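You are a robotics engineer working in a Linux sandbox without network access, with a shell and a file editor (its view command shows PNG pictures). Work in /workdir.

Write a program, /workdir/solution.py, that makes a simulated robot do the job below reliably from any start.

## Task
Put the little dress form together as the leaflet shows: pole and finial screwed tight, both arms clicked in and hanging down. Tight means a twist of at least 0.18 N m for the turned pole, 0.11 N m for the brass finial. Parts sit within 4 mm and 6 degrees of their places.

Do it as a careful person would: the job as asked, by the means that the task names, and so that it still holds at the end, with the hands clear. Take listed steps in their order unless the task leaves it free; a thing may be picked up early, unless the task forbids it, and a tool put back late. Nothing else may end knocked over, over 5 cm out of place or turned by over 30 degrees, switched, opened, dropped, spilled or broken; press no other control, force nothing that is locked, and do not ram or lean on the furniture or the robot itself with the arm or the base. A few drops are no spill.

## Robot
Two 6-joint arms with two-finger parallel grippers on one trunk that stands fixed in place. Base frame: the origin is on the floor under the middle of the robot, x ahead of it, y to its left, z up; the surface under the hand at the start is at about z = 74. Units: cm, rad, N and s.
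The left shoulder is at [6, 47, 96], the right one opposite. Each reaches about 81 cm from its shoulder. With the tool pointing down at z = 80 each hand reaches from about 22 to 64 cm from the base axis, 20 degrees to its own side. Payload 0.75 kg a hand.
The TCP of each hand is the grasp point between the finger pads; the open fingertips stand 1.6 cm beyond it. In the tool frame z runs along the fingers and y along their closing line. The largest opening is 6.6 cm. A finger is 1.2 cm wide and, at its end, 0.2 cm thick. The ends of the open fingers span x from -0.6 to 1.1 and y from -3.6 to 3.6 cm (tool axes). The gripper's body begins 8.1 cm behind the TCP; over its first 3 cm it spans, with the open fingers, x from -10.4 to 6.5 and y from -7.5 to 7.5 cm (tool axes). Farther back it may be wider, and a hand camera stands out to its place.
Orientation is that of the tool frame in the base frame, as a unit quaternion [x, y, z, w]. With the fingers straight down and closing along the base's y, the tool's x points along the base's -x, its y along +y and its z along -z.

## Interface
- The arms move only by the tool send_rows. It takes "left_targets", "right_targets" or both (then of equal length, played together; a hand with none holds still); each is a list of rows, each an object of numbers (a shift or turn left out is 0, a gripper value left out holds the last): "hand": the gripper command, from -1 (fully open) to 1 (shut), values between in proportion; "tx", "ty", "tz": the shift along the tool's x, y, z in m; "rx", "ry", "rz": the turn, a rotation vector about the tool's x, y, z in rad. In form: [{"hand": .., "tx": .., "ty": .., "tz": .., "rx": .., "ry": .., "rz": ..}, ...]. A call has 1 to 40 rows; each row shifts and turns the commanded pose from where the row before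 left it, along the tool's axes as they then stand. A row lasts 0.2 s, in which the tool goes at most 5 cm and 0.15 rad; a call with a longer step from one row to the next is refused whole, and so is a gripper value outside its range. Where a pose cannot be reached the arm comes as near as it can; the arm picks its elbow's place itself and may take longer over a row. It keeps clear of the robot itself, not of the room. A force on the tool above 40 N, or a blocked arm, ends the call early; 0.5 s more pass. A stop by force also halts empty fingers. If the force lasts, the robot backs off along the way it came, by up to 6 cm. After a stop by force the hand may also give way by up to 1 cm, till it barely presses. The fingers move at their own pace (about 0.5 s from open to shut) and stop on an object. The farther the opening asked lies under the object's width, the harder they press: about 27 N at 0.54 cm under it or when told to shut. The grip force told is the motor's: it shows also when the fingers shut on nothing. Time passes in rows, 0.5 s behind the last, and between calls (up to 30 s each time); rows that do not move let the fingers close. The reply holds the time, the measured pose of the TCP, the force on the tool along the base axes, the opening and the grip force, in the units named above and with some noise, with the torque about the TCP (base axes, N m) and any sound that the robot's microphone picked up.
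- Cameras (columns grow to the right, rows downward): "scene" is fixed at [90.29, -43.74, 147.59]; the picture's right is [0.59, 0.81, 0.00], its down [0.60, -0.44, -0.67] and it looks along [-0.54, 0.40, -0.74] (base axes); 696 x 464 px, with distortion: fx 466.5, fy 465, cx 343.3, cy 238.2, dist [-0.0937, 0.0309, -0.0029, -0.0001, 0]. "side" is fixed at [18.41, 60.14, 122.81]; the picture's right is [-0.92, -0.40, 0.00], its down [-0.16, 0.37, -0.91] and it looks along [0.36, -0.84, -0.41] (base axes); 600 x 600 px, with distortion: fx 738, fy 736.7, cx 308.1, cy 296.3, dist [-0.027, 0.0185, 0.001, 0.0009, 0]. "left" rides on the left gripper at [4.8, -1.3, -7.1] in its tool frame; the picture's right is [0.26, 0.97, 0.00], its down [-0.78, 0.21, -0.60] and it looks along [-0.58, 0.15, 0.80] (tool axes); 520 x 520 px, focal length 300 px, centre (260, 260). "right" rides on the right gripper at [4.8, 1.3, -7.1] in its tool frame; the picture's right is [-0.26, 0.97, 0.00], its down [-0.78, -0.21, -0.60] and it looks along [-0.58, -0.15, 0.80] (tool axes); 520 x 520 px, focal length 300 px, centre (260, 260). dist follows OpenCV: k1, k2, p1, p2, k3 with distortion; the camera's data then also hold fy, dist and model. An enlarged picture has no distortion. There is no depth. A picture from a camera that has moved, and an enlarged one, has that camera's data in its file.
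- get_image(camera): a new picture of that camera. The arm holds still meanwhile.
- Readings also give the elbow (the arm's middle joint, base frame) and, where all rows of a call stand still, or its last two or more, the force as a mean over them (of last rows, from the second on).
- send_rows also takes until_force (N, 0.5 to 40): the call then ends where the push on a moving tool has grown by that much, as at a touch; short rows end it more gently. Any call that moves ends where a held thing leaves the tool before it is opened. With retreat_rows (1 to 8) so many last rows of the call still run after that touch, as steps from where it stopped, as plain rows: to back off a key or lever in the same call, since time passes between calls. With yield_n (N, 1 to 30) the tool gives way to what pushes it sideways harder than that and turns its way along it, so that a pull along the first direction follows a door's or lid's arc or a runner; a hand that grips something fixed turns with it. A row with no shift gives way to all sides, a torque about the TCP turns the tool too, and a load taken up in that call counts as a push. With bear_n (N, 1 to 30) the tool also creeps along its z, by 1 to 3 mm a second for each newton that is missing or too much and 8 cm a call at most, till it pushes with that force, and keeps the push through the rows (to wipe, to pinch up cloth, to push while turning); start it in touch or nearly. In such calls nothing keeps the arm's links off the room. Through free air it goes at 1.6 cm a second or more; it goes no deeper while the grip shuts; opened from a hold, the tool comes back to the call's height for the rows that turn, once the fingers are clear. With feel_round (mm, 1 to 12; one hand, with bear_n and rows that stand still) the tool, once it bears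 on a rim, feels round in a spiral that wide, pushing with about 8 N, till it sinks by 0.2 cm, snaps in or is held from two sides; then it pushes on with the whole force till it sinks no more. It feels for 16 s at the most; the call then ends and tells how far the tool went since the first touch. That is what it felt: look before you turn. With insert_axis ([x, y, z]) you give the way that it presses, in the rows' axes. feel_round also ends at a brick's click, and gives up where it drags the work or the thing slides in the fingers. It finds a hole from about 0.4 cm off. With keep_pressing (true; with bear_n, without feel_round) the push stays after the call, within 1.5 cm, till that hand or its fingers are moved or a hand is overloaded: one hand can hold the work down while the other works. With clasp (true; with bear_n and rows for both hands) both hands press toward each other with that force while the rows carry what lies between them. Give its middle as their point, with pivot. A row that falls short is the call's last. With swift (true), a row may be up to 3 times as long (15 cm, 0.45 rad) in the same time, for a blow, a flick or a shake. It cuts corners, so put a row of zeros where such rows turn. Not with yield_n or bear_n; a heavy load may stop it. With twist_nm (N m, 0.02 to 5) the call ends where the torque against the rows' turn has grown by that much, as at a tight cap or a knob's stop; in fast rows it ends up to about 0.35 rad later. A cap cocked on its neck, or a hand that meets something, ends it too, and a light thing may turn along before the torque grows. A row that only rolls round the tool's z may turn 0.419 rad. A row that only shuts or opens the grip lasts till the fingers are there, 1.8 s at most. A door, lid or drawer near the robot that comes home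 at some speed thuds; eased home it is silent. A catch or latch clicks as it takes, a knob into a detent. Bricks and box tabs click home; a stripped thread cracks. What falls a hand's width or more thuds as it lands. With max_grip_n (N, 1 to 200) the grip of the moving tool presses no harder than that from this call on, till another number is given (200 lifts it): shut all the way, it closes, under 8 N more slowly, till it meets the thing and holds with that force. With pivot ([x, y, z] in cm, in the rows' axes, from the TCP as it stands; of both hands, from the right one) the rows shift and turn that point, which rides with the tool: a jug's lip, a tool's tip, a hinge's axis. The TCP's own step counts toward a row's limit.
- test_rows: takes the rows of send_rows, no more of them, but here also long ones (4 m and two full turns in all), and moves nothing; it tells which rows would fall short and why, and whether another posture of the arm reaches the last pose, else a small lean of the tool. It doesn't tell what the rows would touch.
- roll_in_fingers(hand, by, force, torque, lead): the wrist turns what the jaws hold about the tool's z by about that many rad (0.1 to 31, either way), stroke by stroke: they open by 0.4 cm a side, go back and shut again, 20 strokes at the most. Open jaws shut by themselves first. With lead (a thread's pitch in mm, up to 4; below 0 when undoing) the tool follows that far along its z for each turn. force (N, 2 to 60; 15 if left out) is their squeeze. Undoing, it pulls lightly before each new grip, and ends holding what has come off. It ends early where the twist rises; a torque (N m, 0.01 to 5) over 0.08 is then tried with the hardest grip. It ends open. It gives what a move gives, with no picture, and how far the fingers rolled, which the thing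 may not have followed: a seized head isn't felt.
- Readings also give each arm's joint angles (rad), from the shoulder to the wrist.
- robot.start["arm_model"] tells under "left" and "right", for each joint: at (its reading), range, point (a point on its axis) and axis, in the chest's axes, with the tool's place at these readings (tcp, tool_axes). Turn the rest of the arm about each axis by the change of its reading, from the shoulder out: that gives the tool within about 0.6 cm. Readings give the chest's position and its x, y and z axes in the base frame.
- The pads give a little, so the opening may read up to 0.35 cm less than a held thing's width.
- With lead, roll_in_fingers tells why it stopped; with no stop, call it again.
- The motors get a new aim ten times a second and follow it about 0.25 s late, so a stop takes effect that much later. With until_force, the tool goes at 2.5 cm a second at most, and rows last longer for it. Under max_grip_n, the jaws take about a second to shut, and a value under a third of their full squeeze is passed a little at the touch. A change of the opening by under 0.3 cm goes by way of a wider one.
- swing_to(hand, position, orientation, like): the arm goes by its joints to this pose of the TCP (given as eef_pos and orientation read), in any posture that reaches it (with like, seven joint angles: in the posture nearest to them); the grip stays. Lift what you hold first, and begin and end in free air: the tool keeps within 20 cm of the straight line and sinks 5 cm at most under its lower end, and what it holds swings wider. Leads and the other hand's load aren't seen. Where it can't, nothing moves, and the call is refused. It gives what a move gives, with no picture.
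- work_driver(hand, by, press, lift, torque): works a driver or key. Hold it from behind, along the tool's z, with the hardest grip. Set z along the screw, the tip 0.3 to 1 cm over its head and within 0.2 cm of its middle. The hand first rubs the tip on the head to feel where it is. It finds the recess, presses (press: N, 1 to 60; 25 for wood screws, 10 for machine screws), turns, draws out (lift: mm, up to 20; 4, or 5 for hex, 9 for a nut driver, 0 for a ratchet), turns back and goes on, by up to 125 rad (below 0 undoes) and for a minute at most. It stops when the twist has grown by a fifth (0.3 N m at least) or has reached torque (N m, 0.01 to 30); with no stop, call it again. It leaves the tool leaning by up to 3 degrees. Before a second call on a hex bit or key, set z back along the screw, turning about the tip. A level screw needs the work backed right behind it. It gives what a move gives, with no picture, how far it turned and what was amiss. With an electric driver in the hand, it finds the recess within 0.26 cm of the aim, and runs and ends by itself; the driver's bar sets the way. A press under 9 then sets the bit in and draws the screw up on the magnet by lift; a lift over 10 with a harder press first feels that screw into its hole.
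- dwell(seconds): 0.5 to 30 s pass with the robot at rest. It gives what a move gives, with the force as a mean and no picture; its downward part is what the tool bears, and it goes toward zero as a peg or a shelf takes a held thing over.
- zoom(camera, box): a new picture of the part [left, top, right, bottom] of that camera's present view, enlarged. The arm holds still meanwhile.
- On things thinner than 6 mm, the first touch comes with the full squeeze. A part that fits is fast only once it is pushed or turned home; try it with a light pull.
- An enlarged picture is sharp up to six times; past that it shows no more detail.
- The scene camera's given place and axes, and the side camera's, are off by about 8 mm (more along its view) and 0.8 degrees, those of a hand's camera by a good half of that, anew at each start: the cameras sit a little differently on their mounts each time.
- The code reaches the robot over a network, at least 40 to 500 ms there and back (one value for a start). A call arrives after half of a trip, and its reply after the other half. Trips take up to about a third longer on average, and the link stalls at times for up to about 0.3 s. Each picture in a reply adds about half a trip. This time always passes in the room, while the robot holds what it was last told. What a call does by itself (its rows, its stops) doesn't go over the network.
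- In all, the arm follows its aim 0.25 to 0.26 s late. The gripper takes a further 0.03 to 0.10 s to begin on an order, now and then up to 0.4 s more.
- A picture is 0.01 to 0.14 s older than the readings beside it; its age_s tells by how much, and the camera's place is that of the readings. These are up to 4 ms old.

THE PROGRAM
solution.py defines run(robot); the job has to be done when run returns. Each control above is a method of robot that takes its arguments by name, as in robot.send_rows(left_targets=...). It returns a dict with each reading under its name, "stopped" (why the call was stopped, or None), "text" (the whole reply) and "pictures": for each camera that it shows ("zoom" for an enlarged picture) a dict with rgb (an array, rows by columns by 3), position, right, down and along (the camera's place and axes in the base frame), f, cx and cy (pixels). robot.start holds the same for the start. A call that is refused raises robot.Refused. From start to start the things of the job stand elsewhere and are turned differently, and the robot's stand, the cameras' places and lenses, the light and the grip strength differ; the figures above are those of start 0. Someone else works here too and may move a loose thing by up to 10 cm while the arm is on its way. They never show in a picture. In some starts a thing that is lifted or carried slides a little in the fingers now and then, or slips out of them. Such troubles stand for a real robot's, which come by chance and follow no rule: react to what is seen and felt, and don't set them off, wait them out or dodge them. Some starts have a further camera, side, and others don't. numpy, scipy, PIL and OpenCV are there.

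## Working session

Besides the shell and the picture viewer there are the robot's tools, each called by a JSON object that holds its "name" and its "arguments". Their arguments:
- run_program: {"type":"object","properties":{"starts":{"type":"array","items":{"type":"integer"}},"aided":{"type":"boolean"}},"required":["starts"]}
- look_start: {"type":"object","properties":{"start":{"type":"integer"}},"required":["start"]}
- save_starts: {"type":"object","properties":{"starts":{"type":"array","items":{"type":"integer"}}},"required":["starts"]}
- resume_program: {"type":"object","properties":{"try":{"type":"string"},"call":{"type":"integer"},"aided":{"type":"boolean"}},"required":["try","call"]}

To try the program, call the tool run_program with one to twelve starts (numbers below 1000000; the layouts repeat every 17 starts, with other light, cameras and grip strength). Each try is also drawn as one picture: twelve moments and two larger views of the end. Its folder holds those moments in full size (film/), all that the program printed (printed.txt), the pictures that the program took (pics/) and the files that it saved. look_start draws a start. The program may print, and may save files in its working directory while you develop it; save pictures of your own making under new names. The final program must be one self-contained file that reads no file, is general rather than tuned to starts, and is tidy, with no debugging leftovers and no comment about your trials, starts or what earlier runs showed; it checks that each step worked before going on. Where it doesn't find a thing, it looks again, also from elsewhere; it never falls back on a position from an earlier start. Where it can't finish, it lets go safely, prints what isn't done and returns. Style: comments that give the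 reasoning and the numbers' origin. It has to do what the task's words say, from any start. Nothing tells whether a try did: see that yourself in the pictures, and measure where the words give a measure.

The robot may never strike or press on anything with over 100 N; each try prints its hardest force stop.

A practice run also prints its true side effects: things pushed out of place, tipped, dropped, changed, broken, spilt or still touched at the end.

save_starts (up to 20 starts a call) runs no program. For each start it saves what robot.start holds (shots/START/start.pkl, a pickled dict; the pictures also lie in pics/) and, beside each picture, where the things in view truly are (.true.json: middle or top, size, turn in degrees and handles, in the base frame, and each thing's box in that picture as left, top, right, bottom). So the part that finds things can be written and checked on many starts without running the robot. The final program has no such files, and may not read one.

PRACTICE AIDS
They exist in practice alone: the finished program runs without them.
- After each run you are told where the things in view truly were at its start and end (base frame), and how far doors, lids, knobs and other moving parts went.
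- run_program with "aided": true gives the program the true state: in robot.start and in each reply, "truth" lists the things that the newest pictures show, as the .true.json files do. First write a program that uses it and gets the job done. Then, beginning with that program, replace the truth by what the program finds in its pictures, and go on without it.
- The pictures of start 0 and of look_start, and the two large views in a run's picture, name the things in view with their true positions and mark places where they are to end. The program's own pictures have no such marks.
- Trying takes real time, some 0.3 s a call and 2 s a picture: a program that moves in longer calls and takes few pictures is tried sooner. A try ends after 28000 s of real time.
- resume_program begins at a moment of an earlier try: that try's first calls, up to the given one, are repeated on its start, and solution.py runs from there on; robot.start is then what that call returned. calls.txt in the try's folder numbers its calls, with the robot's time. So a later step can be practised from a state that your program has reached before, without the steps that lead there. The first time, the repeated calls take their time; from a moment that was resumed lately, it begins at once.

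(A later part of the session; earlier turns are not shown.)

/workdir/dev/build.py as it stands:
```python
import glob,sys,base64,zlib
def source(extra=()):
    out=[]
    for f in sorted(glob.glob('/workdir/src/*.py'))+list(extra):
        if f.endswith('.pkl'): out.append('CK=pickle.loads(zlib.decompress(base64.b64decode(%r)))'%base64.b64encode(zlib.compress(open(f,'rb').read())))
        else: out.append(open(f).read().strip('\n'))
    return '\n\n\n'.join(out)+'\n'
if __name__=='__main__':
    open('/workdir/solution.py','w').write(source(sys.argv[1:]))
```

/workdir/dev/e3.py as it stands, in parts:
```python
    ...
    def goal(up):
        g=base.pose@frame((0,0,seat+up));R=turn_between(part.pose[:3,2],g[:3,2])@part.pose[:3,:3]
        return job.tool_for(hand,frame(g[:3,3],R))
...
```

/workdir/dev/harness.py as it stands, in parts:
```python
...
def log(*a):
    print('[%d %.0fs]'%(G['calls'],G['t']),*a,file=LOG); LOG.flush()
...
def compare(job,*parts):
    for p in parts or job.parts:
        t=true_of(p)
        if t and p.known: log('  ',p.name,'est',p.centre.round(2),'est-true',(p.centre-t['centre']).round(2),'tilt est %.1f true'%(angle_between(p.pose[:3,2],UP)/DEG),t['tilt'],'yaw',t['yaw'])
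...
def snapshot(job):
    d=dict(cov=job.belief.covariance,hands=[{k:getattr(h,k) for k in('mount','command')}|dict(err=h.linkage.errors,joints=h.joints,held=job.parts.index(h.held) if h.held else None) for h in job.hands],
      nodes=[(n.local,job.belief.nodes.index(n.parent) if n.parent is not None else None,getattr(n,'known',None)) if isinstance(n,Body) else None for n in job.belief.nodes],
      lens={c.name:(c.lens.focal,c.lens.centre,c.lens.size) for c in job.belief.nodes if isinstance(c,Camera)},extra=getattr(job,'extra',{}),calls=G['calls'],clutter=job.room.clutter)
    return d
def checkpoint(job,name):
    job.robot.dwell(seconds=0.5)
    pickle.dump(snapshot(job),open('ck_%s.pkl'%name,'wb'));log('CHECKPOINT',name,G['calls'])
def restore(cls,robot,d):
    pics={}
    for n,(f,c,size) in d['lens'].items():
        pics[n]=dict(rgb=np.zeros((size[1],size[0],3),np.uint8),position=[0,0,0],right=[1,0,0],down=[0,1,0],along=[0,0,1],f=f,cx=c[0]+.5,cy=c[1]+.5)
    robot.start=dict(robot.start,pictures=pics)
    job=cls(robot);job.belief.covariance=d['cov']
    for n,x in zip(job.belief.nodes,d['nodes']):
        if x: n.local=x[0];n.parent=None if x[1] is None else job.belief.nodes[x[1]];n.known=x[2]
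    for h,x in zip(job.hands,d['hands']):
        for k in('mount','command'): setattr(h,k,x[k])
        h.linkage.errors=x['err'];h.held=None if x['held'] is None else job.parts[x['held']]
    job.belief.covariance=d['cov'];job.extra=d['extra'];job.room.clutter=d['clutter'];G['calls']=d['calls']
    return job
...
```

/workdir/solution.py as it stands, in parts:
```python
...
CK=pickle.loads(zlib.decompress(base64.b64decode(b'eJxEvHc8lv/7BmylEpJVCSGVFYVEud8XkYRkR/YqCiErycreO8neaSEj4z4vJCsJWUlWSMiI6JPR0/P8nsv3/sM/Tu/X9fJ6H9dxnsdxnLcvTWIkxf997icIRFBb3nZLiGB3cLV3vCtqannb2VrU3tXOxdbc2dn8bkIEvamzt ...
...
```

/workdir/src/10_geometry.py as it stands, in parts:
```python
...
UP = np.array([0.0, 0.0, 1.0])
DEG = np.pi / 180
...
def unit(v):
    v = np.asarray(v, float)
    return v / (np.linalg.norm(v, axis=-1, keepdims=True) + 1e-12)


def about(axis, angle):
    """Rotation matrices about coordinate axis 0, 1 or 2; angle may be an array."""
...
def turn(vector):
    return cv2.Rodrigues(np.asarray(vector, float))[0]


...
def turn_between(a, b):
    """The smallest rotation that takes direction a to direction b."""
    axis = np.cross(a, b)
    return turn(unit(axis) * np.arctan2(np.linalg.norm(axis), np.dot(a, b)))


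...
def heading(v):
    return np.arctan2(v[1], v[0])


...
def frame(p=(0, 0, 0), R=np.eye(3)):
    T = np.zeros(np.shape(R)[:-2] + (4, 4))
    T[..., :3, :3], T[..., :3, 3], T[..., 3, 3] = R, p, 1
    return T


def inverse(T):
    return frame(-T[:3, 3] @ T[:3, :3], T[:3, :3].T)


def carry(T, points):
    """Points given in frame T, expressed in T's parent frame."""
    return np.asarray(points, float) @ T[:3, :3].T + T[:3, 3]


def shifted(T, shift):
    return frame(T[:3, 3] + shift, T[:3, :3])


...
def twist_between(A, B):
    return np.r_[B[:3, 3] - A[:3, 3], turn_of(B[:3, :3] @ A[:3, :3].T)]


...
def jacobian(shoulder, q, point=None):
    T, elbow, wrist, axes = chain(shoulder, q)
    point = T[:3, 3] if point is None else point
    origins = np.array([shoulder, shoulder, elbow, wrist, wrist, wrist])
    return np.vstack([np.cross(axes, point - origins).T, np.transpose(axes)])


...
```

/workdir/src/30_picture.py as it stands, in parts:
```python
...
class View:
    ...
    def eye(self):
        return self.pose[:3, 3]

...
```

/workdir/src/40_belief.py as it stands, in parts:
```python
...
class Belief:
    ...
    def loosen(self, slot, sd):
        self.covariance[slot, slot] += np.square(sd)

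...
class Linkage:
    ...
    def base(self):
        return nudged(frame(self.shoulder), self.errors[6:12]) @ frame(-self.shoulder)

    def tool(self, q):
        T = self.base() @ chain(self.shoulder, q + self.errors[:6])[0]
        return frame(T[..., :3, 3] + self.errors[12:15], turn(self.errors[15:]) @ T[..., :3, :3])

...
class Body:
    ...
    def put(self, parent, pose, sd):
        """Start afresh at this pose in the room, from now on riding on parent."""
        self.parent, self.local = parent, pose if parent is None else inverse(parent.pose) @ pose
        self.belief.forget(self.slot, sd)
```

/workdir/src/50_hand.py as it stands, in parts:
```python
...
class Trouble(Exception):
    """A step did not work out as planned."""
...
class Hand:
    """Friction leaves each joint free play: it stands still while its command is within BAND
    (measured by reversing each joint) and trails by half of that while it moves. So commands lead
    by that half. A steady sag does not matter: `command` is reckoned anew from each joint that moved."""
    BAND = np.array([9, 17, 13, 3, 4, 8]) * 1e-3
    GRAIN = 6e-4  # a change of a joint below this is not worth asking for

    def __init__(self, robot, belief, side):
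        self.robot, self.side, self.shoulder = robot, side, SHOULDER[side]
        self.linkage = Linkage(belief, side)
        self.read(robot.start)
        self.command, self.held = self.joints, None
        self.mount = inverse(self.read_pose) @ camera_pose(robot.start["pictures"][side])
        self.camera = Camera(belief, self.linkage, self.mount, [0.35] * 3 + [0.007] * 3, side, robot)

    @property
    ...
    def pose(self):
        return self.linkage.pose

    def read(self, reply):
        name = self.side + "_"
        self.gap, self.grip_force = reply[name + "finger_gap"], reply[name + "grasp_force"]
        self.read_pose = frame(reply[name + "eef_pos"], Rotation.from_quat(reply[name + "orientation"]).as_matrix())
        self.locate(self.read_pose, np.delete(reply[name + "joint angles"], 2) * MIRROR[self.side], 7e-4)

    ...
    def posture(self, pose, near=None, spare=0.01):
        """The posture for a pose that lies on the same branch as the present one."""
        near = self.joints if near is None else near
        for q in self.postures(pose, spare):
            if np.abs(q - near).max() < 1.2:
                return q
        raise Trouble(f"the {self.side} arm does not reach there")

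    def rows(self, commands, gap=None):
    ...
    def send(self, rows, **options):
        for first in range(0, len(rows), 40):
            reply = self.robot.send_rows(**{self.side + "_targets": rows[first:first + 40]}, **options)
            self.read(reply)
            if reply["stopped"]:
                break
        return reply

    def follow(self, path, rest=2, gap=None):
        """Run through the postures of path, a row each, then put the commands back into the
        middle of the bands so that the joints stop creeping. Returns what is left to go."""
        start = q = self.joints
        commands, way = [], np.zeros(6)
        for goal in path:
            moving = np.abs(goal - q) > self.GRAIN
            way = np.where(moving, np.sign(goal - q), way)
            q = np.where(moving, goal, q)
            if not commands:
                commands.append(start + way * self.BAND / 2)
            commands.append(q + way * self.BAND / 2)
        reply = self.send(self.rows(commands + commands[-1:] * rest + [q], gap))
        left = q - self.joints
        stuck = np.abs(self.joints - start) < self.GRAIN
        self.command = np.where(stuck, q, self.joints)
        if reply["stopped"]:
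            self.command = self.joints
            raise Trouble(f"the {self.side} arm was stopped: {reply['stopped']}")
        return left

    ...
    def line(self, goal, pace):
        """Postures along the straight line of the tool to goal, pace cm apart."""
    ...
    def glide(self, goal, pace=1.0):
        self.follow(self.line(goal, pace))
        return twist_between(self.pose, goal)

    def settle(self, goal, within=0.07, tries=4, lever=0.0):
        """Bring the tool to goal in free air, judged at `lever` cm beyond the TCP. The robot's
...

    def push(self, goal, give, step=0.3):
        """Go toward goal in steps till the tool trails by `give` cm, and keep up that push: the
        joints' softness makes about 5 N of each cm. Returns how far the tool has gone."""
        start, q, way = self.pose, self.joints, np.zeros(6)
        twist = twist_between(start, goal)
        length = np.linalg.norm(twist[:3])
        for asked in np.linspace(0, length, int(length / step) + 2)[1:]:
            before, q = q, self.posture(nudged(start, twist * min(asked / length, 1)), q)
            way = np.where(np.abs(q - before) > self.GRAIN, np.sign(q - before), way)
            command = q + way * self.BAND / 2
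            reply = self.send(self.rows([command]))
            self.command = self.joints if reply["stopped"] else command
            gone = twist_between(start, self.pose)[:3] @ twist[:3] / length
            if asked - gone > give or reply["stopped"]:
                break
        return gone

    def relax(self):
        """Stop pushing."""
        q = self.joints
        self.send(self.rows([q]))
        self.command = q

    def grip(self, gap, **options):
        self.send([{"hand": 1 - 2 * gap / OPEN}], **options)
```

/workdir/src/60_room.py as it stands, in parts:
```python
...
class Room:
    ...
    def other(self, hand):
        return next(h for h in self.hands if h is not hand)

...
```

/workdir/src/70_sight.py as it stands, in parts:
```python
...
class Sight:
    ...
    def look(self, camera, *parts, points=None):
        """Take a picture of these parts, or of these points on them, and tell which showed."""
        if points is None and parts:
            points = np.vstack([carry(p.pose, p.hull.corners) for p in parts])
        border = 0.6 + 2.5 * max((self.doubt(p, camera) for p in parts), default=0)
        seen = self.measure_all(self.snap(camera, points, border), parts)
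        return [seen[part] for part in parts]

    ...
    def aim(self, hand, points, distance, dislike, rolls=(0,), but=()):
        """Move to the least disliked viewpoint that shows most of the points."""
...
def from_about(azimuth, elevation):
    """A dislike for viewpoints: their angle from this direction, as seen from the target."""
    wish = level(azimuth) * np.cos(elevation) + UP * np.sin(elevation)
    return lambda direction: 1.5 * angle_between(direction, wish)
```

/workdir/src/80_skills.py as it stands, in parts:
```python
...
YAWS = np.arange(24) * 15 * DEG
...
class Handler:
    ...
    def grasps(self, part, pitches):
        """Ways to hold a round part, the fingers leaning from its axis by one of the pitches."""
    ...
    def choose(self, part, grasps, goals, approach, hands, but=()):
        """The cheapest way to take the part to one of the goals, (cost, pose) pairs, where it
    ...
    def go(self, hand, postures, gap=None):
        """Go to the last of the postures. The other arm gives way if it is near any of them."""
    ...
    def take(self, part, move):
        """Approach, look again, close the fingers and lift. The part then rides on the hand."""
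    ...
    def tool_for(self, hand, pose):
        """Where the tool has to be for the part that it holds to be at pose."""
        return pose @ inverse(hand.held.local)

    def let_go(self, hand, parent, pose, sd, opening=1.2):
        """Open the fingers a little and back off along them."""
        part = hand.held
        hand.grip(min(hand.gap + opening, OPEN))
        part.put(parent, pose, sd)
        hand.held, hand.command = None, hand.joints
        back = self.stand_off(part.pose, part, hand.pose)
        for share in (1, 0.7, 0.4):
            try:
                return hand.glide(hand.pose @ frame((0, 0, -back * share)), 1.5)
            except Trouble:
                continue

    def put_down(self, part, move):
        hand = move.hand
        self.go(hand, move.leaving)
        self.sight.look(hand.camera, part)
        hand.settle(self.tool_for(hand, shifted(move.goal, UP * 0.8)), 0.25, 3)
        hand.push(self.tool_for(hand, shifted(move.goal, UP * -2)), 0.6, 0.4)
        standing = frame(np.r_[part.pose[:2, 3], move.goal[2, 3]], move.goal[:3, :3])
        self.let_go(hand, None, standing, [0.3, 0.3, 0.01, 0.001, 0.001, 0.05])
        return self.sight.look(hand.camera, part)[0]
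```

```bash
cd /workdir
python3 - <<'EOF'
import re
s=open('src/50_hand.py').read()
a=s.index('    def push(self'); b=s.index('    def relax')
s=s[:a]+'''    def feed(self, goal, axis=None, gain=0.5):
        """One row to goal, and the joints stay at the edges of their bands: the steadiest way to
        make a short move. Only a share of the last error is made up, since about half of it is
        scatter; none along `axis`, where it may come from a touch. Returns what is left to go."""
        expected = self.command - self.way * self.BAND / 2
        error = self.joints - expected
        if axis is not None:
            J = jacobian(self.shoulder, self.joints)
            error -= np.linalg.solve(J, np.r_[axis, 0, 0, 0]) * (axis @ J[:3] @ error)
        error *= np.where(self.way == 0, np.sign(gain), gain)
        step = self.posture(goal) - expected - error
        way = np.where(np.abs(step) > self.REVERSAL, np.sign(step), self.way)
        moves = step * way > 0
        self.command = self.command + moves * error
        command = self.command + moves * step + (way - self.way) * self.BAND / 2
        if self.send(self.rows([command]) + [{}])["stopped"]:
            self.command, self.way = self.joints, np.zeros(6)
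            raise Trouble(f"the {self.side} arm met something hard")
        self.command, self.way = command, way
        return twist_between(self.pose, goal)[:3]

    def push(self, goal, give, step=0.3, gain=0.0):
        """Go toward goal in steps till the tool trails by `give` cm, and keep up that push: the
        joints' softness makes about 5 N of each cm. True if something has held the tool up."""
        start = self.linkage.tool(self.command - self.way * self.BAND / 2)
        axis = unit(goal[:3, 3] - start[:3, 3])
        length = np.linalg.norm(goal[:3, 3] - start[:3, 3])
        for left in np.linspace(length, 0, int(length / step) + 2)[1:]:
            if self.feed(shifted(goal, -axis * left), axis, gain) @ axis > give:
                return True
        return False

'''+s[b:]
s=s.replace('''        self.send(self.rows([q]))
        self.command = q
''','''        self.send(self.rows([q]))
        self.command, self.way = q, np.zeros(6)
''')
s=s.replace('''        self.command = np.where(stuck, q, self.joints)
''','''        self.command, self.way = np.where(stuck, q, self.joints), np.zeros(6)
''')
s=s.replace("self.command, self.held = self.joints, None","self.command, self.way, self.held = self.joints, np.zeros(6), None")
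s=s.replace('''not worth asking for
''','''not worth asking for
    REVERSAL = np.array([1.2, 2, 2, 4, 3, 4]) * 1e-3  # and below this not worth crossing the band for
''')
open('src/50_hand.py','w').write(s)
s=open('dev/harness.py').read()
s=s.replace("for k in('mount','command')}","for k in('mount','command','way')}").replace("for k in('mount','command'): setattr(h,k,x[k])","for k in('mount','command','way'): setattr(h,k,x.get(k,np.zeros(6)))")
open('dev/harness.py','w').write(s)
s=open('src/80_skills.py').read()
s=s.replace('''        hand.settle(self.tool_for(hand, shifted(move.goal, UP * 0.8)), 0.25, 3)
        hand.push(self.tool_for(hand, shifted(move.goal, UP * -2)), 0.6, 0.4)
''','''        for height in (2, 1.4, 0.9):
            hand.feed(self.tool_for(hand, shifted(move.goal, UP * height)), gain=0.7)
        hand.push(self.tool_for(hand, shifted(move.goal, UP * -2)), 0.5, 0.35)
''')
s=s.replace("hand.held, hand.command = None, hand.joints","hand.held = None")
open('src/80_skills.py','w').write(s)
EOF
cat > src/85_fitting.py <<'EOF'
# ---------------------------------------------------------------------------------------------
# Fitting: bringing a held part onto its stud or into its hole
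# ---------------------------------------------------------------------------------------------
# seat: the part's final pose in the base's frame; out: the way off it, in the same frame;
# entry: how far out the tip meets the mouth; mouth: where they meet, in the base's frame.
Mate = namedtuple("Mate", "base seat out entry mouth")


def stacked(base, seat, top):
    return Mate(base, frame(UP * seat), UP, top - seat, UP * top)


class Fitter(Handler):
    def offer(self, hand, mate, out):
        """The tool's pose that holds its part `out` cm off the seat; a round part keeps its turn."""
        part, seat = hand.held, mate.base.pose @ shifted(mate.seat, mate.out * out)
        if part not in self.arms and part is not self.torso:
            seat = frame(seat[:3, 3], turn_between(part.pose[:3, 2], seat[:3, 2]) @ part.pose[:3, :3])
        return self.tool_for(hand, seat)

    def standing_out(self, part, mate):
        """How far the part is off its seat: along the way in, and aside."""
        off = (inverse(mate.base.pose) @ part.pose)[:3, 3] - mate.seat[:3, 3]
        return off @ mate.out, np.linalg.norm(np.cross(off, mate.out))

    def watch(self, hand, mate):
        """Bring the other hand's camera up, looking along the line on which the fingers close:
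        a held part can swivel about that line."""
        observer, mouth = self.room.other(hand), carry(mate.base.pose, mate.mouth)
        side = hand.pose[:3, 1] * np.sign(hand.pose[:3, 1] @ (observer.shoulder - mouth))
        return self.sight.aim(observer, mouth + np.outer([-0.5, 0, 0.5], UP), 20,
                              from_about(heading(side), 20 * DEG), but=[mate.base, hand.held])

    def look_at_mate(self, camera, part, mate):
        mouth = carry(mate.base.pose, mate.mouth)
        points = np.vstack([carry(part.pose, part.hull.corners), mouth + 2.5 * np.vstack([np.eye(3), -np.eye(3)])])
        return self.sight.look(camera, part, mate.base, points=points)

    def insert(self, hand, mate, depth):
        """Peck: come down lightly, and if the part lands beside the mouth, lift it and look again.
        Pressing on would swivel it in the fingers. Ends with the part at least `depth` cm in."""
        part, camera = hand.held, self.room.other(hand).camera
        for _ in range(6):
            hand.glide(self.offer(hand, mate, mate.entry + 1.5))
            hand.feed(self.offer(hand, mate, mate.entry + 1.15), gain=0.8)
            if not all(self.look_at_mate(camera, part, mate)):
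                raise Trouble(f"the {part.name} is not seen over the {mate.base.name}")
            for out in (0.85, 0.6, 0.35):
                hand.feed(self.offer(hand, mate, mate.entry + out))
            hand.push(self.offer(hand, mate, mate.entry - depth - 0.45), 0.4, 0.25, 0.3)
            self.look_at_mate(camera, part, mate)
            if self.standing_out(part, mate)[0] < mate.entry - depth:
                return
        raise Trouble(f"the {part.name} does not go onto the {mate.base.name}")
EOF
cat > dev/e4.py <<'EOF'
def rel(job,p,mate):
    log('REL',p.name,(inverse(mate.base.pose)@p.pose)[:3,3].round(2),'inhand',p.local[:3,3].round(2),p.local[:3,2].round(3));compare(job,p,mate.base)
_lam=Fitter.look_at_mate
def lam(job,c,p,m):
    r=_lam(job,c,p,m);rel(job,p,m);return r
Fitter.look_at_mate=lam
PITCHES=np.arange(-40,41,10)*DEG
def main(robot):
    job=restore(Fitter,robot,CK);S=job.sight;job.room.leaflet_x=lambda y:62.
    h=job.left;p=job.dish;o=job.right
    mate=stacked(job.foot,2.2,4.0)
    job.insert(h,mate,0.4)
    log(h.push(job.offer(h,mate,-.6),.4,.35));job.look_at_mate(o.camera,p,mate)
    job.let_go(h,job.foot,job.foot.pose@mate.seat,[.1,.1,.1,.02,.02,0]);job.look_at_mate(o.camera,p,mate)
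    p=job.pole
    m=job.choose(p,list(job.grasps(p,PITCHES)),[(0,frame([36,26,74],about(2,a))) for a in YAWS],(0,0,3),job.hands)
    log(m.cost,m.hand.side,m.taking[0],m.leaving[0])
    job.take(p,m);S.look(m.hand.camera,p);compare(job,p)
    log(job.put_down(p,m));compare(job,p)
    mate=stacked(job.foot,2.62,4.0)
    m=job.choose(p,list(job.grasps(p,[0])),[(0,job.foot.pose@mate.seat@frame(R=about(2,a))) for a in YAWS],(0,0,4),[h],[job.foot,job.dish])
    log(m.cost,m.hand.side,m.taking[0],m.leaving[0])
    job.take(p,m);S.look(m.hand.camera,p);compare(job,p)
    job.go(h,m.leaving);S.look(h.camera,p,job.foot);log(job.watch(h,mate));job.look_at_mate(o.camera,p,mate)
    checkpoint(job,'polehover')
    job.insert(h,mate,0.2)
    log(h.push(job.offer(h,mate,-.6),.6,.3));job.look_at_mate(o.camera,p,mate)
    checkpoint(job,'polein')
EOF
python3 dev/build.py dev/harness.py runs/012_start0/ck_dishhover.pkl dev/e4.py
```

```text
(no output)
```

{"name": "resume_program", "arguments": {"try": "012_start0", "call": 79, "aided": true}}

```text
start 0: the program ran to its end; ended at 302 s after 81 calls; force stops 0; side effects: df pole is still touched; picture: runs/015_start0/film.png
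truly, at the start (base frame, cm): iron foot middle [42.3, -12.1, 76.0], turned -92.0 degrees; pin dish middle [54.9, 4.4, 74.7], turned 68.0 degrees; brass collar middle [56.3, -4.2, 74.7], turned 36.0 degrees; linen torso middle [33.9, -28.5, 84.9], turned 128.0 degrees; neck cap middle [31.9, -2.2, 74.5], turned -25.0 degrees; padded arm middle [51.2, -27.0, 74.9], turned -5.0 degrees; padded arm middle [49.1, -21.1, 74.9], turned -180.0 degrees; turned pole middle [47.8, -0.9, 80.3], turned -90.0 degrees; brass finial middle [30.3, -9.9, 75.8], turned -157.0 degrees; full bobbin middle [50.5, 14.7, 74.6], turned -90.0 degrees; full bobbin middle [50.5, 20.0, 74.6], turned -90.0 degrees; cotton reel middle [56.5, 14.7, 76.2], turned -90.0 degrees; satin ribbon reel middle [52.0, -59.2, 77.1], turned 155.0 degrees; cotton reel middle [56.5, 20.0, 76.2], turned -90.0 degrees; full bobbin middle [50.5, 25.3, 74.6], turned -90.0 degrees
truly, at the end (base frame, cm): iron foot middle [38.1, 13.1, 76.0], turned 165.0 degrees; pin dish middle [38.1, 13.1, 76.9], turned 62.0 degrees; brass collar middle [56.3, -4.2, 74.7], turned 36.0 degrees; linen torso middle [33.9, -28.5, 84.9], turned 128.0 degrees; neck cap middle [31.9, -2.2, 74.5], turned -25.0 degrees; padded arm middle [51.2, -27.0, 74.9], turned -5.0 degrees; padded arm middle [49.1, -21.1, 74.9], turned -180.0 degrees; turned pole middle [38.1, 13.1, 83.3], turned 101.0 degrees; brass finial middle [30.3, -9.9, 75.8], turned -157.0 degrees; full bobbin middle [50.5, 14.7, 74.6], turned -90.0 degrees; full bobbin middle [50.5, 20.0, 74.6], turned -90.0 degrees; full bobbin middle [50.5, 25.3, 74.6], turned -90.0 degrees; cotton reel middle [56.5, 14.7, 76.2], turned -90.0 degrees; cotton reel middle [56.5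, 20.0, 76.2], turned -90.0 degrees; full bobbin middle [50.5, 30.6, 74.6], turned -90.0 degrees; cotton reel middle [56.5, 25.3, 76.2], turned -90.0 degrees
```

```bash
cd /workdir && cat runs/015_start0/log.txt | cut -c1-170
```

```text
[80 182s]    l 6 rows follow [37.88 13.57 81.24] F [ 0.5  0.  -2.5] Mz -0.02 gap 5.47 27.1
[81 184s]    l 2 rows feed [38.   13.37 81.32] F [-1.7  1.8  0.5] Mz 0.01 gap 5.47 26.8
[82 184s] v082_right f1794 foot 0.95/2/0.4, dish 0.96/0/0.6
[82 184s] REL pin dish [-0.07  0.02  5.41] inhand [0.36 0.02 1.91] [-0.337 -0.001 -0.942]
[82 184s]    pin dish est [38.1  13.07 80.04] est-true [-0.1   0.07 -0.06] tilt est 0.4 true 0 yaw 61.0
[82 184s]    iron foot est [38.03 13.1  76.  ] est-true [-0.07  0.    0.  ] tilt est 0.0 true 0 yaw 165.0
[83 185s]    l 2 rows feed [37.92 13.34 80.84] F [-3.6  4.4 -0.4] Mz -0.03 gap 5.47 27.2
[84 186s]    l 2 rows feed [38.11 13.19 80.77] F [ 0.8 -0.9  1.1] Mz 0.01 gap 5.47 27.1
[85 187s]    l 2 rows feed [38.04 13.24 80.45] F [ 1.2 -0.9  1.3] Mz 0.02 gap 5.47 27.4
[86 188s]    l 2 rows feed [37.99 13.3  80.2 ] F [0.9 0.3 1.9] Mz 0.03 gap 5.47 26.6
[87 189s]    l 2 rows feed [38.01 13.27 79.98] F [1.1 0.1 0.8] Mz 0.02 gap 5.47 26.8
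[88 190s]    l 2 rows feed [37.97 13.33 79.76] F [ 1.6 -1.5  0.4] Mz 0.01 gap 5.47 26.7
[89 191s]    l 2 rows feed [37.96 13.34 79.45] F [ 0.4 -0.6  1.2] Mz -0.02 gap 5.47 27.4
[90 192s]    l 2 rows feed [37.94 13.32 79.22] F [ 1.2 -0.6  0.4] Mz 0.01 gap 5.47 26.7
[91 192s] v091_right f1794 foot 0.89/2/0.1, dish 0.96/3/0.6
[91 192s] REL pin dish [-0.01  0.1   3.3 ] inhand [0.36 0.02 1.9 ] [-0.336 -0.001 -0.942]
[91 192s]    pin dish est [38.03 13.02 77.93] est-true [-0.07  0.02 -0.07] tilt est 0.1 true 0 yaw 61.0
[91 192s]    iron foot est [38.03 13.11 76.  ] est-true [-0.07  0.01  0.  ] tilt est 0.0 true 0 yaw 165.0
[92 193s]    l 2 rows feed [37.88 13.35 78.92] F [1.1 0.4 1.4] Mz 0.03 gap 5.47 26.6
[93 194s]    l 2 rows feed [37.88 13.36 78.59] F [ 0.6 -0.6  1.4] Mz -0.04 gap 5.47 26.8
[94 195s]    l 2 rows feed [37.87 13.36 78.33] F [1.3 0.  1.4] Mz 0.0 gap 5.47 27.3
[95 196s]    l 2 rows feed [37.89 13.36 78.09] F [0.1 0.5 5.8] Mz -0.02 gap 5.47 26.8
[96 197s]    l 2 rows feed [37.94 13.32 78.07] F [-1.7  3.3 11.3] Mz -0.03 gap 5.47 27.5
[96 197s] True
[97 197s] v097_right f1794 foot 0.95/3/0.1, dish 0.97/4/0.6
[97 197s] REL pin dish [-0.02  0.08  2.17] inhand [0.36 0.02 1.91] [-0.337 -0.001 -0.942]
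[97 197s]    pin dish est [38.04 13.03 76.8 ] est-true [-0.06  0.03 -0.1 ] tilt est 0.2 true 0 yaw 61.0
[97 197s]    iron foot est [38.04 13.11 76.  ] est-true [-0.06  0.01  0.  ] tilt est 0.0 true 0 yaw 165.0
[98 198s]    l 1 rows grip [37.87 13.32 77.75] F [ 1.3 -0.1  2.7] Mz 0.0 gap 6.6 0.0
[99 201s]    l 8 rows follow [37.26 14.93 82.35] F [ 0.2  0.3 -1.1] Mz -0.04 gap 6.6 0.1
[100 201s] v100_right f1794 foot 0.97/1/0.1, dish 0.97/1/1.0 d[-0.09 -0.08  0.03]
[100 201s] REL pin dish [0.04 0.06 2.19] inhand [0.04 0.06 2.19] [-0. -0.  1.]
[100 201s]    pin dish est [37.98 13.06 76.82] est-true [-0.02  0.06 -0.08] tilt est 0.0 true 0 yaw 62.0
[100 201s]    iron foot est [38.03 13.1  76.  ] est-true [-0.07  0.    0.  ] tilt est 0.0 true 0 yaw 165.0
[100 201s] 0.7898432087469902 left [-0.862  0.98   0.941  0.041  0.872  2.982] [-0.597  0.587  1.723 -0.018  1.18  -0.126]
[101 208s]    r 33 rows follow [ 33.29 -38.73 110.69] F [0.4 0.1 1.2] Mz 0.04 gap 6.6 0.0
[102 217s]    l 39 rows follow [45.26  2.03 88.03] F [-2.6  2.2 -0.5] Mz 0.04 gap 6.6 0.0
[103 217s] v103_left f1530 pole 0.83/5/1.0 d[-0.05 -0.03  0.17]
[104 219s]    l 5 rows follow [45.27  1.73 88.01] F [ 1.  -1.8 -0.3] Mz 0.01 gap 6.6 0.1
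[105 220s]    l 1 rows grip [45.31  1.65 88.04] F [ 2.2 -2.6  0.2] Mz 0.0 gap 4.8 0.1
[106 223s]    l 13 rows follow [46.96 -0.55 80.59] F [-2.2  2.4 -0.4] Mz 0.03 gap 4.8 0.1
[107 223s] v107_left f520 foot 1.01/0/0.1, pole 0.86/1/1.0
[108 225s]    l 6 rows follow [47.55 -0.59 78.83] F [-5.   6.   0.6] Mz -0.01 gap 4.8 0.1
[109 227s]    l 5 rows follow [47.62 -0.68 78.66] F [ 0.3 -0.4  0.5] Mz 0.02 gap 4.8 0.0
[110 228s]    l 1 rows grip [47.64 -0.73 78.68] F [ 0.8 -0.3  0.9] Mz 0.03 gap 2.48 27.3
[111 230s]    l 8 rows follow [47.41 -0.44 80.84] F [-2.   1.6 -1.6] Mz 0.02 gap 2.46 27.2
[112 232s]    l 5 rows follow [47.64 -0.59 81.52] F [ 0.  -0.1 -2. ] Mz 0.0 gap 2.46 27.2
[113 232s] v113_left f376 foot 1.01/0/0.2, dish 0.84/0/0.2, pole 0.88/0/0.8
[113 232s]    turned pole est [47.8  -0.81 83.17] est-true [ 0.   -0.01  0.07] tilt est 0.3 true 0 yaw -91.0
[115 244s]    l 54 rows follow [36.79 25.43 82.23] F [-1.   1.  -0.6] Mz -0.03 gap 2.46 27.0
[116 244s] v116_left f414 pole 0.86/1/0.8
[117 246s]    l 2 rows feed [36.16 25.76 80.68] F [ 0.8 -0.5  0.6] Mz -0.04 gap 2.46 26.8
[118 246s]    l 2 rows feed [36.2  25.82 80.08] F [ 1.  -0.1  0.4] Mz -0.06 gap 2.46 26.6
[119 248s]    l 2 rows feed [36.23 25.8  79.5 ] F [ 1.3 -0.7  0.4] Mz -0.05 gap 2.46 26.7
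[120 248s]    l 2 rows feed [36.21 25.8  79.27] F [0.8 0.  1.3] Mz -0.02 gap 2.46 27.5
[121 250s]    l 2 rows feed [36.18 25.82 78.89] F [ 1.2 -1.1  0.7] Mz -0.02 gap 2.46 27.1
[122 251s]    l 2 rows feed [36.17 25.82 78.74] F [0.1 0.5 5.7] Mz -0.05 gap 2.46 27.3
[123 252s]    l 2 rows feed [36.18 25.82 78.73] F [-1.1  1.7 11.6] Mz 0.01 gap 2.46 27.1
[124 253s]    l 2 rows feed [36.2  25.81 78.59] F [-1.1  1.5 14.3] Mz 0.0 gap 2.48 27.4
[125 254s]    l 1 rows grip [36.2  25.79 77.98] F [0.4 0.3 1.1] Mz -0.05 gap 3.66 0.1
[126 256s]    l 11 rows follow [38.89 24.04 86.98] F [-1.5  0.  -2.6] Mz 0.02 gap 3.66 0.1
[127 256s] v127_left f1191 pole 0.87/4/1.0 d[-0.01 -0.02  0.15]
[127 256s] True
[127 256s]    turned pole est [35.94 25.99 80.3 ] est-true [-0.06 -0.01  0.  ] tilt est 0.0 true 0 yaw 102.0
[127 256s] 0.021388748533361986 left [-0.614  0.39   2.038  0.01   0.714  0.099] [-0.816  0.583  1.565  0.01   0.994 -0.094]
[128 260s]    l 11 rows follow [35.96 25.82 91.02] F [ 2.6 -2.1  0.1] Mz 0.02 gap 6.55 0.1
[129 260s] v129_left f1191 foot 1.00/0/0.0, pole 0.81/1/1.0
[130 261s]    l 5 rows follow [35.85 26.   90.67] F [0.2 0.6 0.3] Mz -0.01 gap 6.55 0.1
[131 262s]    l 1 rows grip [35.91 25.97 90.67] F [ 1.9 -0.8  0. ] Mz 0.04 gap 4.75 0.1
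[132 266s]    l 15 rows follow [36.02 25.91 80.76] F [-1.3  0.4 -1. ] Mz 0.06 gap 4.75 0.0
[133 266s] v133_left f369 foot 1.00/0/0.2, pole 0.85/1/1.0, collar 0.87/1/0.6 d[-0.04 -0.06  0.09]
[134 268s]    l 7 rows follow [35.97 26.06 78.84] F [ 0.2 -0.1  0.1] Mz 0.02 gap 4.75 0.0
[135 269s]    l 1 rows grip [35.91 26.08 78.85] F [-1.7  1.9  0.2] Mz 0.0 gap 2.46 27.0
[136 271s]    l 8 rows follow [35.64 26.26 81.51] F [ 0.1  1.1 -1.7] Mz -0.04 gap 2.46 27.5
[137 271s] v137_left f300 pole 0.77/0/0.8
[137 271s]    turned pole est [35.68 26.25 83.  ] est-true [-0.12  0.05 -0.  ] tilt est 0.8 true 1 yaw 102.0
[138 275s]    l 15 rows follow [38.27 13.26 85.58] F [ 0.   1.1 -1.5] Mz -0.05 gap 2.46 27.1
[139 275s] v139_left f300 foot 0.99/0/0.6, pole 0.78/2/0.8, dish 0.84/6/0.8 d[-0.02  0.03  0.13], collar 0.79/1/0.8
[140 284s]    r 39 rows follow [27.97  2.31 85.31] F [-0.4 -0.1  0. ] Mz -0.09 gap 6.6 0.0
[140 284s] True
[141 284s] v141_right f645 foot 0.98/1/0.3, dish 0.91/2/1.0, pole 0.97/6/0.3
[141 284s] REL turned pole [-0.25 -0.27  6.73] inhand [-0.01  0.02  4.84] [-0.006  0.002 -1.   ]
[141 284s]    turned pole est [38.33 13.27 87.03] est-true [-0.07  0.07 -0.07] tilt est 0.4 true 1 yaw 102.0
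[141 284s]    iron foot est [38.03 13.11 76.  ] est-true [-0.07  0.01  0.  ] tilt est 0.0 true 0 yaw 165.0
[142 286s] CHECKPOINT polehover 142
[143 287s]    l 6 rows follow [38.01 12.78 84.49] F [ 1.9 -0.2 -0.1] Mz -0.02 gap 2.46 27.2
[144 288s]    l 2 rows feed [37.96 13.1  84.02] F [ 0.3 -0.7  1.3] Mz 0.02 gap 2.46 27.2
[145 288s] v145_right f716 foot 0.99/0/0.3, dish 0.93/3/1.0, pole 0.97/1/0.4
[145 288s] REL turned pole [0.02 0.02 5.16] inhand [-0.01  0.02  4.85] [-0.005  0.002 -1.   ]
[145 288s]    turned pole est [37.99 13.13 85.47] est-true [-0.01  0.03 -0.03] tilt est 0.3 true 1 yaw 101.0
[145 288s]    iron foot est [38.04 13.11 76.  ] est-true [-0.06  0.01  0.  ] tilt est 0.0 true 0 yaw 165.0
[146 290s]    l 2 rows feed [37.81 13.3  83.55] F [-1.4  0.4  0.5] Mz 0.07 gap 2.46 27.4
[147 291s]    l 2 rows feed [37.79 13.35 83.34] F [-1.4  0.4  0.9] Mz 0.08 gap 2.46 27.3
[148 292s]    l 2 rows feed [38.03 13.2  83.19] F [ 0.8 -1.3  1.3] Mz 0.02 gap 2.46 27.2
[149 293s]    l 2 rows feed [38.08 13.15 83.04] F [ 0.7 -0.9  2.2] Mz 0.01 gap 2.46 26.9
[150 294s]    l 2 rows feed [38.11 13.16 82.78] F [-0.3 -0.4  1.5] Mz 0.05 gap 2.46 27.2
[151 295s]    l 2 rows feed [38.09 13.19 82.66] F [ 0.2 -0.5  1.5] Mz 0.02 gap 2.46 27.5
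[152 296s]    l 2 rows feed [38.04 13.21 82.31] F [-1.7  0.1  1.5] Mz 0.01 gap 2.46 27.3
[153 297s]    l 2 rows feed [38.06 13.22 82.17] F [-0.5 -1.1  1.8] Mz 0.07 gap 2.46 27.4
[154 297s] v154_right f813 foot 1.01/2/0.2, dish 0.89/7/0.8, pole 0.94/2/0.3
[154 297s] REL turned pole [-0.04 -0.08  3.32] inhand [-0.01  0.02  4.84] [-0.006  0.002 -1.   ]
[154 297s]    turned pole est [38.11 13.19 83.62] est-true [ 0.01  0.09 -0.08] tilt est 0.1 true 0 yaw 101.0
[154 297s]    iron foot est [38.03 13.11 76.  ] est-true [-0.07  0.01  0.  ] tilt est 0.0 true 0 yaw 165.0
[155 298s]    l 2 rows feed [38.06 13.13 81.92] F [-1.  -1.5  1.3] Mz 0.06 gap 2.46 27.2
[156 299s]    l 2 rows feed [38.05 13.15 81.8 ] F [-0.6 -0.4  6.2] Mz 0.11 gap 2.46 27.1
[157 300s]    l 2 rows feed [38.07 13.14 81.79] F [-1.6 -0.6 10. ] Mz 0.06 gap 2.46 27.1
[158 301s]    l 2 rows feed [38.07 13.13 81.79] F [-4.   2.8 15.7] Mz 0.07 gap 2.46 26.8
[158 301s] True
[159 301s] v159_right f839 foot 1.01/1/0.2, dish 0.90/3/0.8, pole 0.94/2/0.3
[159 301s] REL turned pole [-0.05 -0.01  2.96] inhand [-0.01  0.01  4.84] [-0.006  0.002 -1.   ]
[159 301s]    turned pole est [38.09 13.13 83.26] est-true [-0.01  0.03 -0.04] tilt est 0.1 true 0 yaw 101.0
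[159 301s]    iron foot est [38.04 13.11 76.  ] est-true [-0.06  0.01  0.  ] tilt est 0.0 true 0 yaw 165.0
[160 302s] CHECKPOINT polein 160
```

```bash
cd /workdir
python3 - <<'EOF'
s=open('/workdir/dev/e4.py').read()
open('/workdir/dev/h2.py','w').write(s[:s.index('def main')])
EOF
cat > dev/e5.py <<'EOF'
def main(robot):
    job=restore(Fitter,robot,CK);S=job.sight;job.room.leaflet_x=lambda y:62.
    h=job.left;p=job.pole;o=job.right;mate=stacked(job.foot,2.62,4.0)
    h.feed(shifted(h.pose,UP*-.15),UP,0)
    p.put(job.foot,p.pose,[.05,.05,.1,.005,.005,0]);h.held=None
    for i in range(6):
        r=robot.roll_in_fingers(hand='left',by=6.3,force=20,torque=0.25,lead=1.0);h.read(r)
        log(h.pose[:3,3],h.joints,r['left_wrist_force'],r['left_moment'],h.gap)
        job.belief.loosen(p.slot,[0,0,.2,0,0,0])
        job.look_at_mate(o.camera,p,mate)
EOF
python3 dev/build.py dev/harness.py runs/015_start0/ck_polein.pkl dev/h2.py dev/e5.py
```

```text
(no output)
```

{"name": "resume_program", "arguments": {"try": "015_start0", "call": 160, "aided": true}}

```text
start 0: the program ran to its end; ended at 688 s after 13 calls; force stops 0; side effects: none; picture: runs/016_start0/film.png
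truly, at the start (base frame, cm): iron foot middle [42.3, -12.1, 76.0], turned -92.0 degrees; pin dish middle [54.9, 4.4, 74.7], turned 68.0 degrees; brass collar middle [56.3, -4.2, 74.7], turned 36.0 degrees; linen torso middle [33.9, -28.5, 84.9], turned 128.0 degrees; neck cap middle [31.9, -2.2, 74.5], turned -25.0 degrees; padded arm middle [51.2, -27.0, 74.9], turned -5.0 degrees; padded arm middle [49.1, -21.1, 74.9], turned -180.0 degrees; turned pole middle [47.8, -0.9, 80.3], turned -90.0 degrees; brass finial middle [30.3, -9.9, 75.8], turned -157.0 degrees; full bobbin middle [50.5, 14.7, 74.6], turned -90.0 degrees; full bobbin middle [50.5, 20.0, 74.6], turned -90.0 degrees; cotton reel middle [56.5, 14.7, 76.2], turned -90.0 degrees; satin ribbon reel middle [52.0, -59.2, 77.1], turned 155.0 degrees; cotton reel middle [56.5, 20.0, 76.2], turned -90.0 degrees; full bobbin middle [50.5, 25.3, 74.6], turned -90.0 degrees
truly, at the end (base frame, cm): iron foot middle [40.0, 12.0, 76.0], turned 147.0 degrees; pin dish middle [39.9, 12.1, 76.9], turned 45.0 degrees; brass collar middle [56.3, -4.2, 74.7], turned 36.0 degrees; linen torso middle [33.9, -28.5, 84.9], turned 128.0 degrees; neck cap middle [31.9, -2.2, 74.5], turned -25.0 degrees; padded arm middle [51.2, -27.0, 74.9], turned -5.0 degrees; padded arm middle [49.1, -21.1, 74.9], turned -180.0 degrees; turned pole middle [40.0, 12.0, 82.9], turned -85.0 degrees; brass finial middle [30.3, -9.9, 75.8], turned -157.0 degrees; full bobbin middle [50.5, 14.7, 74.6], turned -90.0 degrees; full bobbin middle [50.5, 20.0, 74.6], turned -90.0 degrees; cotton reel middle [56.5, 14.7, 76.2], turned -90.0 degrees; full bobbin middle [50.5, 25.3, 74.6], turned -90.0 degrees; cotton reel middle [56.5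, 20.0, 76.2], turned -90.0 degrees; cotton reel middle [56.5, 25.3, 76.2], turned -90.0 degrees; full bobbin middle [50.5, 30.6, 74.6], turned -90.0 degrees
```

```bash
cd /workdir && cat runs/016_start0/log.txt | cut -c1-700
```

```text
[161 303s]    l 2 rows feed [38.05 13.14 81.81] F [-3.2  1.3 -0.9] Mz 0.03 gap 2.46 26.7
[162 365s] TEXT roll_in_fingers {'hand': 'left', 'by': 6.3, 'force': 20, 'torque': 0.25, 'lead': 1.0} t: 365.3 | fingers rolled: 5.445 | strokes: 4
[162 365s] [38.173 12.86  82.148] [-0.821  0.569  1.565  0.019  0.991  3.023] [-0.2, -1.3, 1.2] [-0.04, -0.02, 0.3] 6.55
[163 365s] v163_right f792 foot 0.49/16/0.2, dish 0.90/189/0.8 d[ 0.11 -0.17  0.03], pole 0.89/18/0.3 d[ 0.14 -0.17 -0.1 ]
[163 365s] REL turned pole [-0.18  0.08  2.87] inhand [-0.18  0.08  2.87] [-0.002 -0.001  1.   ]
[163 365s]    turned pole est [38.2  13.   83.17] est-true [ 0.    0.1  -0.13] tilt est 0.1 true 0 yaw 151.0
[163 365s]    iron foot est [38.04 13.11 76.  ] est-true [-0.16  0.21  0.  ] tilt est 0.0 true 0 yaw 162.0
[164 438s] TEXT roll_in_fingers {'hand': 'left', 'by': 6.3, 'force': 20, 'torque': 0.25, 'lead': 1.0} t: 438.2 | fingers rolled: 5.952 | strokes: 6
[164 438s] [38.443 12.625 82.331] [-0.818  0.581  1.536  0.014  1.016  2.6  ] [-0.4, 1.1, 1.1] [0.05, 0.03, 0.07] 6.55
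[165 438s] v165_right f800 foot 0.24/6/0.2, dish 0.26/25/0.8, pole 0.77/124/0.5 d[ 0.17 -0.15 -0.06]
[165 438s] REL turned pole [-0.18  0.08  2.87] inhand [-0.18  0.08  2.87] [-0.002 -0.001  1.   ]
[165 438s]    turned pole est [38.2  13.   83.17] est-true [-0.2   0.3  -0.03] tilt est 0.1 true 0 yaw 172.0
[165 438s]    iron foot est [38.04 13.11 76.  ] est-true [-0.36  0.41  0.  ] tilt est 0.0 true 0 yaw 161.0
[166 510s] TEXT roll_in_fingers {'hand': 'left', 'by': 6.3, 'force': 20, 'torque': 0.25, 'lead': 1.0} t: 509.6 | fingers rolled: 6.283 | strokes: 4
[166 510s] [38.724 12.613 82.198] [-0.814  0.592  1.52   0.015  1.026  2.722] [-1.3, 0.1, -0.5] [-0.07, 0.0, 0.06] 6.55
[167 510s] v167_right f780 foot 0.11/0/0.2, dish 0.13/0/0.8, pole 0.27/3/0.5 d[0.06 0.03 0.13]
[167 510s] REL turned pole [-0.18  0.08  2.87] inhand [-0.18  0.08  2.87] [-0.002 -0.001  1.   ]
[167 510s]    turned pole est [38.2  13.   83.17] est-true [-0.7   0.5   0.07] tilt est 0.1 true 0 yaw 173.0
[167 510s]    iron foot est [38.04 13.11 76.  ] est-true [-0.86  0.61  0.  ] tilt est 0.0 true 0 yaw 156.0
[168 579s] TEXT roll_in_fingers {'hand': 'left', 'by': 6.3, 'force': 20, 'torque': 0.25, 'lead': 1.0} t: 579.0 | fingers rolled: 6.126 | strokes: 4
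[168 579s] [39.217 12.127 81.576] [-0.814  0.611  1.508  0.016  0.999  3.022] [1.6, -2.3, 1.8] [-0.02, 0.0, 0.18] 6.6
[169 579s] v169_right f769 foot 0.11/0/0.2, dish 0.13/1/0.8, pole 0.25/3/0.4 d[-0.04 -0.04  0.32]
[169 579s] REL turned pole [-0.18  0.08  2.87] inhand [-0.18  0.08  2.87] [-0.002 -0.001  1.   ]
[169 579s]    turned pole est [38.2  13.   83.17] est-true [-0.7   0.5   0.17] tilt est 0.1 true 0 yaw -175.0
[169 579s]    iron foot est [38.04 13.11 76.  ] est-true [-0.86  0.61  0.  ] tilt est 0.0 true 0 yaw 156.0
[170 641s] TEXT roll_in_fingers {'hand': 'left', 'by': 6.3, 'force': 20, 'torque': 0.25, 'lead': 1.0} t: 640.7 | fingers rolled: 3.84 | strokes: 4
[170 641s] [39.911 11.916 81.36 ] [-0.822  0.653  1.44   0.058  1.058  2.627] [4.6, -1.2, -0.4] [-0.03, 0.12, 0.02] 6.6
[171 641s] v171_right f754 foot 0.06/0/0.2, dish 0.09/1/0.8, pole 0.28/6/1.0
[171 641s] REL turned pole [-0.18  0.08  2.87] inhand [-0.18  0.08  2.87] [-0.002 -0.001  1.   ]
[171 641s]    turned pole est [38.2  13.   83.17] est-true [-1.9   0.8   0.27] tilt est 0.1 true 0 yaw -32.0
[171 641s]    iron foot est [38.04 13.11 76.  ] est-true [-2.06  0.91  0.  ] tilt est 0.0 true 0 yaw 147.0
[172 687s] TEXT roll_in_fingers {'hand': 'left', 'by': 6.3, 'force': 20, 'torque': 0.25, 'lead': 1.0} t: 687.4 | fingers rolled: 1.693 | strokes: 2 | stopped: the twist at the wrist rose to the torque asked for
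[172 687s] [40.271 11.458 82.123] [-0.821  0.645  1.425  0.052  1.061  0.127] [0.2, -0.3, -0.3] [-0.02, 0.01, -0.01] 6.55
[173 687s] v173_right f743 foot 0.07/0/0.2, dish 0.11/2/0.8, pole 0.28/1/0.4
[173 687s] REL turned pole [-0.18  0.08  2.87] inhand [-0.18  0.08  2.87] [-0.002 -0.001  1.   ]
[173 687s]    turned pole est [38.2  13.   83.17] est-true [-1.8   1.    0.27] tilt est 0.1 true 0 yaw -85.0
[173 687s]    iron foot est [38.04 13.11 76.  ] est-true [-1.96  1.11  0.  ] tilt est 0.0 true 0 yaw 147.0
```

```bash
cd /workdir
cat > dev/e5.py <<'EOF'
def roll(h,to,step=0.41,**k):
    d=to-h.command[5];n=int(abs(d)/step)+1
    r=h.send([{'rz':float(d/n)}]*n,**k)
    h.command=np.r_[h.command[:5],to]
    if r['stopped']: h.command,h.way=h.joints,np.zeros(6)
    log('   q',h.joints,'M',r['left_moment'])
    return r
def main(robot):
    job=restore(Fitter,robot,CK);S=job.sight;job.room.leaflet_x=lambda y:62.
    h=job.left;p=job.pole;o=job.right;mate=stacked(job.foot,2.62,4.0)
    h.relax()
    p.put(job.foot,p.pose,[.05,.05,.1,.005,.005,0]);h.held=None
    def see():
        job.belief.loosen(p.slot,[0,0,.1,0,0,0]);job.belief.loosen(job.foot.slot,[.15,.15,0,0,0,0])
        job.look_at_mate(o.camera,p,mate)
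    for i in range(7):
        h.grip(3.6);roll(h,-2.9)
        g=frame(carry(p.pose,[0,0,4.8]),turn_between(h.pose[:3,2],-UP)@h.pose[:3,:3])
        log('settle',h.settle(g,.12,2))
        h.grip(0)
        h.feed(shifted(h.pose,-UP*.15),UP,0)
        r=roll(h,2.9,twist_nm=0.15);see()
        if r['stopped']: break
    checkpoint(job,'snug')
    for i in range(12):
        roll(h,h.command[5]+.02)
    see()
    for i in range(5):
        roll(h,h.command[5]+.1)
    see()
EOF
python3 dev/build.py dev/harness.py runs/015_start0/ck_polein.pkl dev/h2.py dev/e5.py
```

```text
(no output)
```

{"name": "resume_program", "arguments": {"try": "015_start0", "call": 160, "aided": true}}

```text
start 0: the program ran to its end; ended at 386 s after 59 calls; force stops 0; side effects: df pole is still touched; picture: runs/017_start0/film.png
truly, at the start (base frame, cm): iron foot middle [42.3, -12.1, 76.0], turned -92.0 degrees; pin dish middle [54.9, 4.4, 74.7], turned 68.0 degrees; brass collar middle [56.3, -4.2, 74.7], turned 36.0 degrees; linen torso middle [33.9, -28.5, 84.9], turned 128.0 degrees; neck cap middle [31.9, -2.2, 74.5], turned -25.0 degrees; padded arm middle [51.2, -27.0, 74.9], turned -5.0 degrees; padded arm middle [49.1, -21.1, 74.9], turned -180.0 degrees; turned pole middle [47.8, -0.9, 80.3], turned -90.0 degrees; brass finial middle [30.3, -9.9, 75.8], turned -157.0 degrees; full bobbin middle [50.5, 14.7, 74.6], turned -90.0 degrees; full bobbin middle [50.5, 20.0, 74.6], turned -90.0 degrees; cotton reel middle [56.5, 14.7, 76.2], turned -90.0 degrees; satin ribbon reel middle [52.0, -59.2, 77.1], turned 155.0 degrees; cotton reel middle [56.5, 20.0, 76.2], turned -90.0 degrees; full bobbin middle [50.5, 25.3, 74.6], turned -90.0 degrees
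truly, at the end (base frame, cm): iron foot middle [38.7, 13.5, 76.0], turned 153.0 degrees; pin dish middle [38.7, 13.4, 76.9], turned 50.0 degrees; brass collar middle [56.3, -4.2, 74.7], turned 36.0 degrees; linen torso middle [33.9, -28.5, 84.9], turned 128.0 degrees; neck cap middle [31.9, -2.2, 74.5], turned -25.0 degrees; padded arm middle [51.2, -27.0, 74.9], turned -5.0 degrees; padded arm middle [49.1, -21.1, 74.9], turned -180.0 degrees; turned pole middle [38.7, 13.5, 82.9], turned 75.0 degrees; brass finial middle [30.3, -9.9, 75.8], turned -157.0 degrees; full bobbin middle [50.5, 14.7, 74.6], turned -90.0 degrees; full bobbin middle [50.5, 20.0, 74.6], turned -90.0 degrees; full bobbin middle [50.5, 25.3, 74.6], turned -90.0 degrees; cotton reel middle [56.5, 14.7, 76.2], turned -90.0 degrees; cotton reel middle [56.5, 20.0, 76.2], turned -90.0 degrees; full bobbin middle [50.5, 30.6, 74.6], turned -90.0 degrees; cotton reel middle [56.5, 25.3, 76.2], turned -90.0 degrees
```

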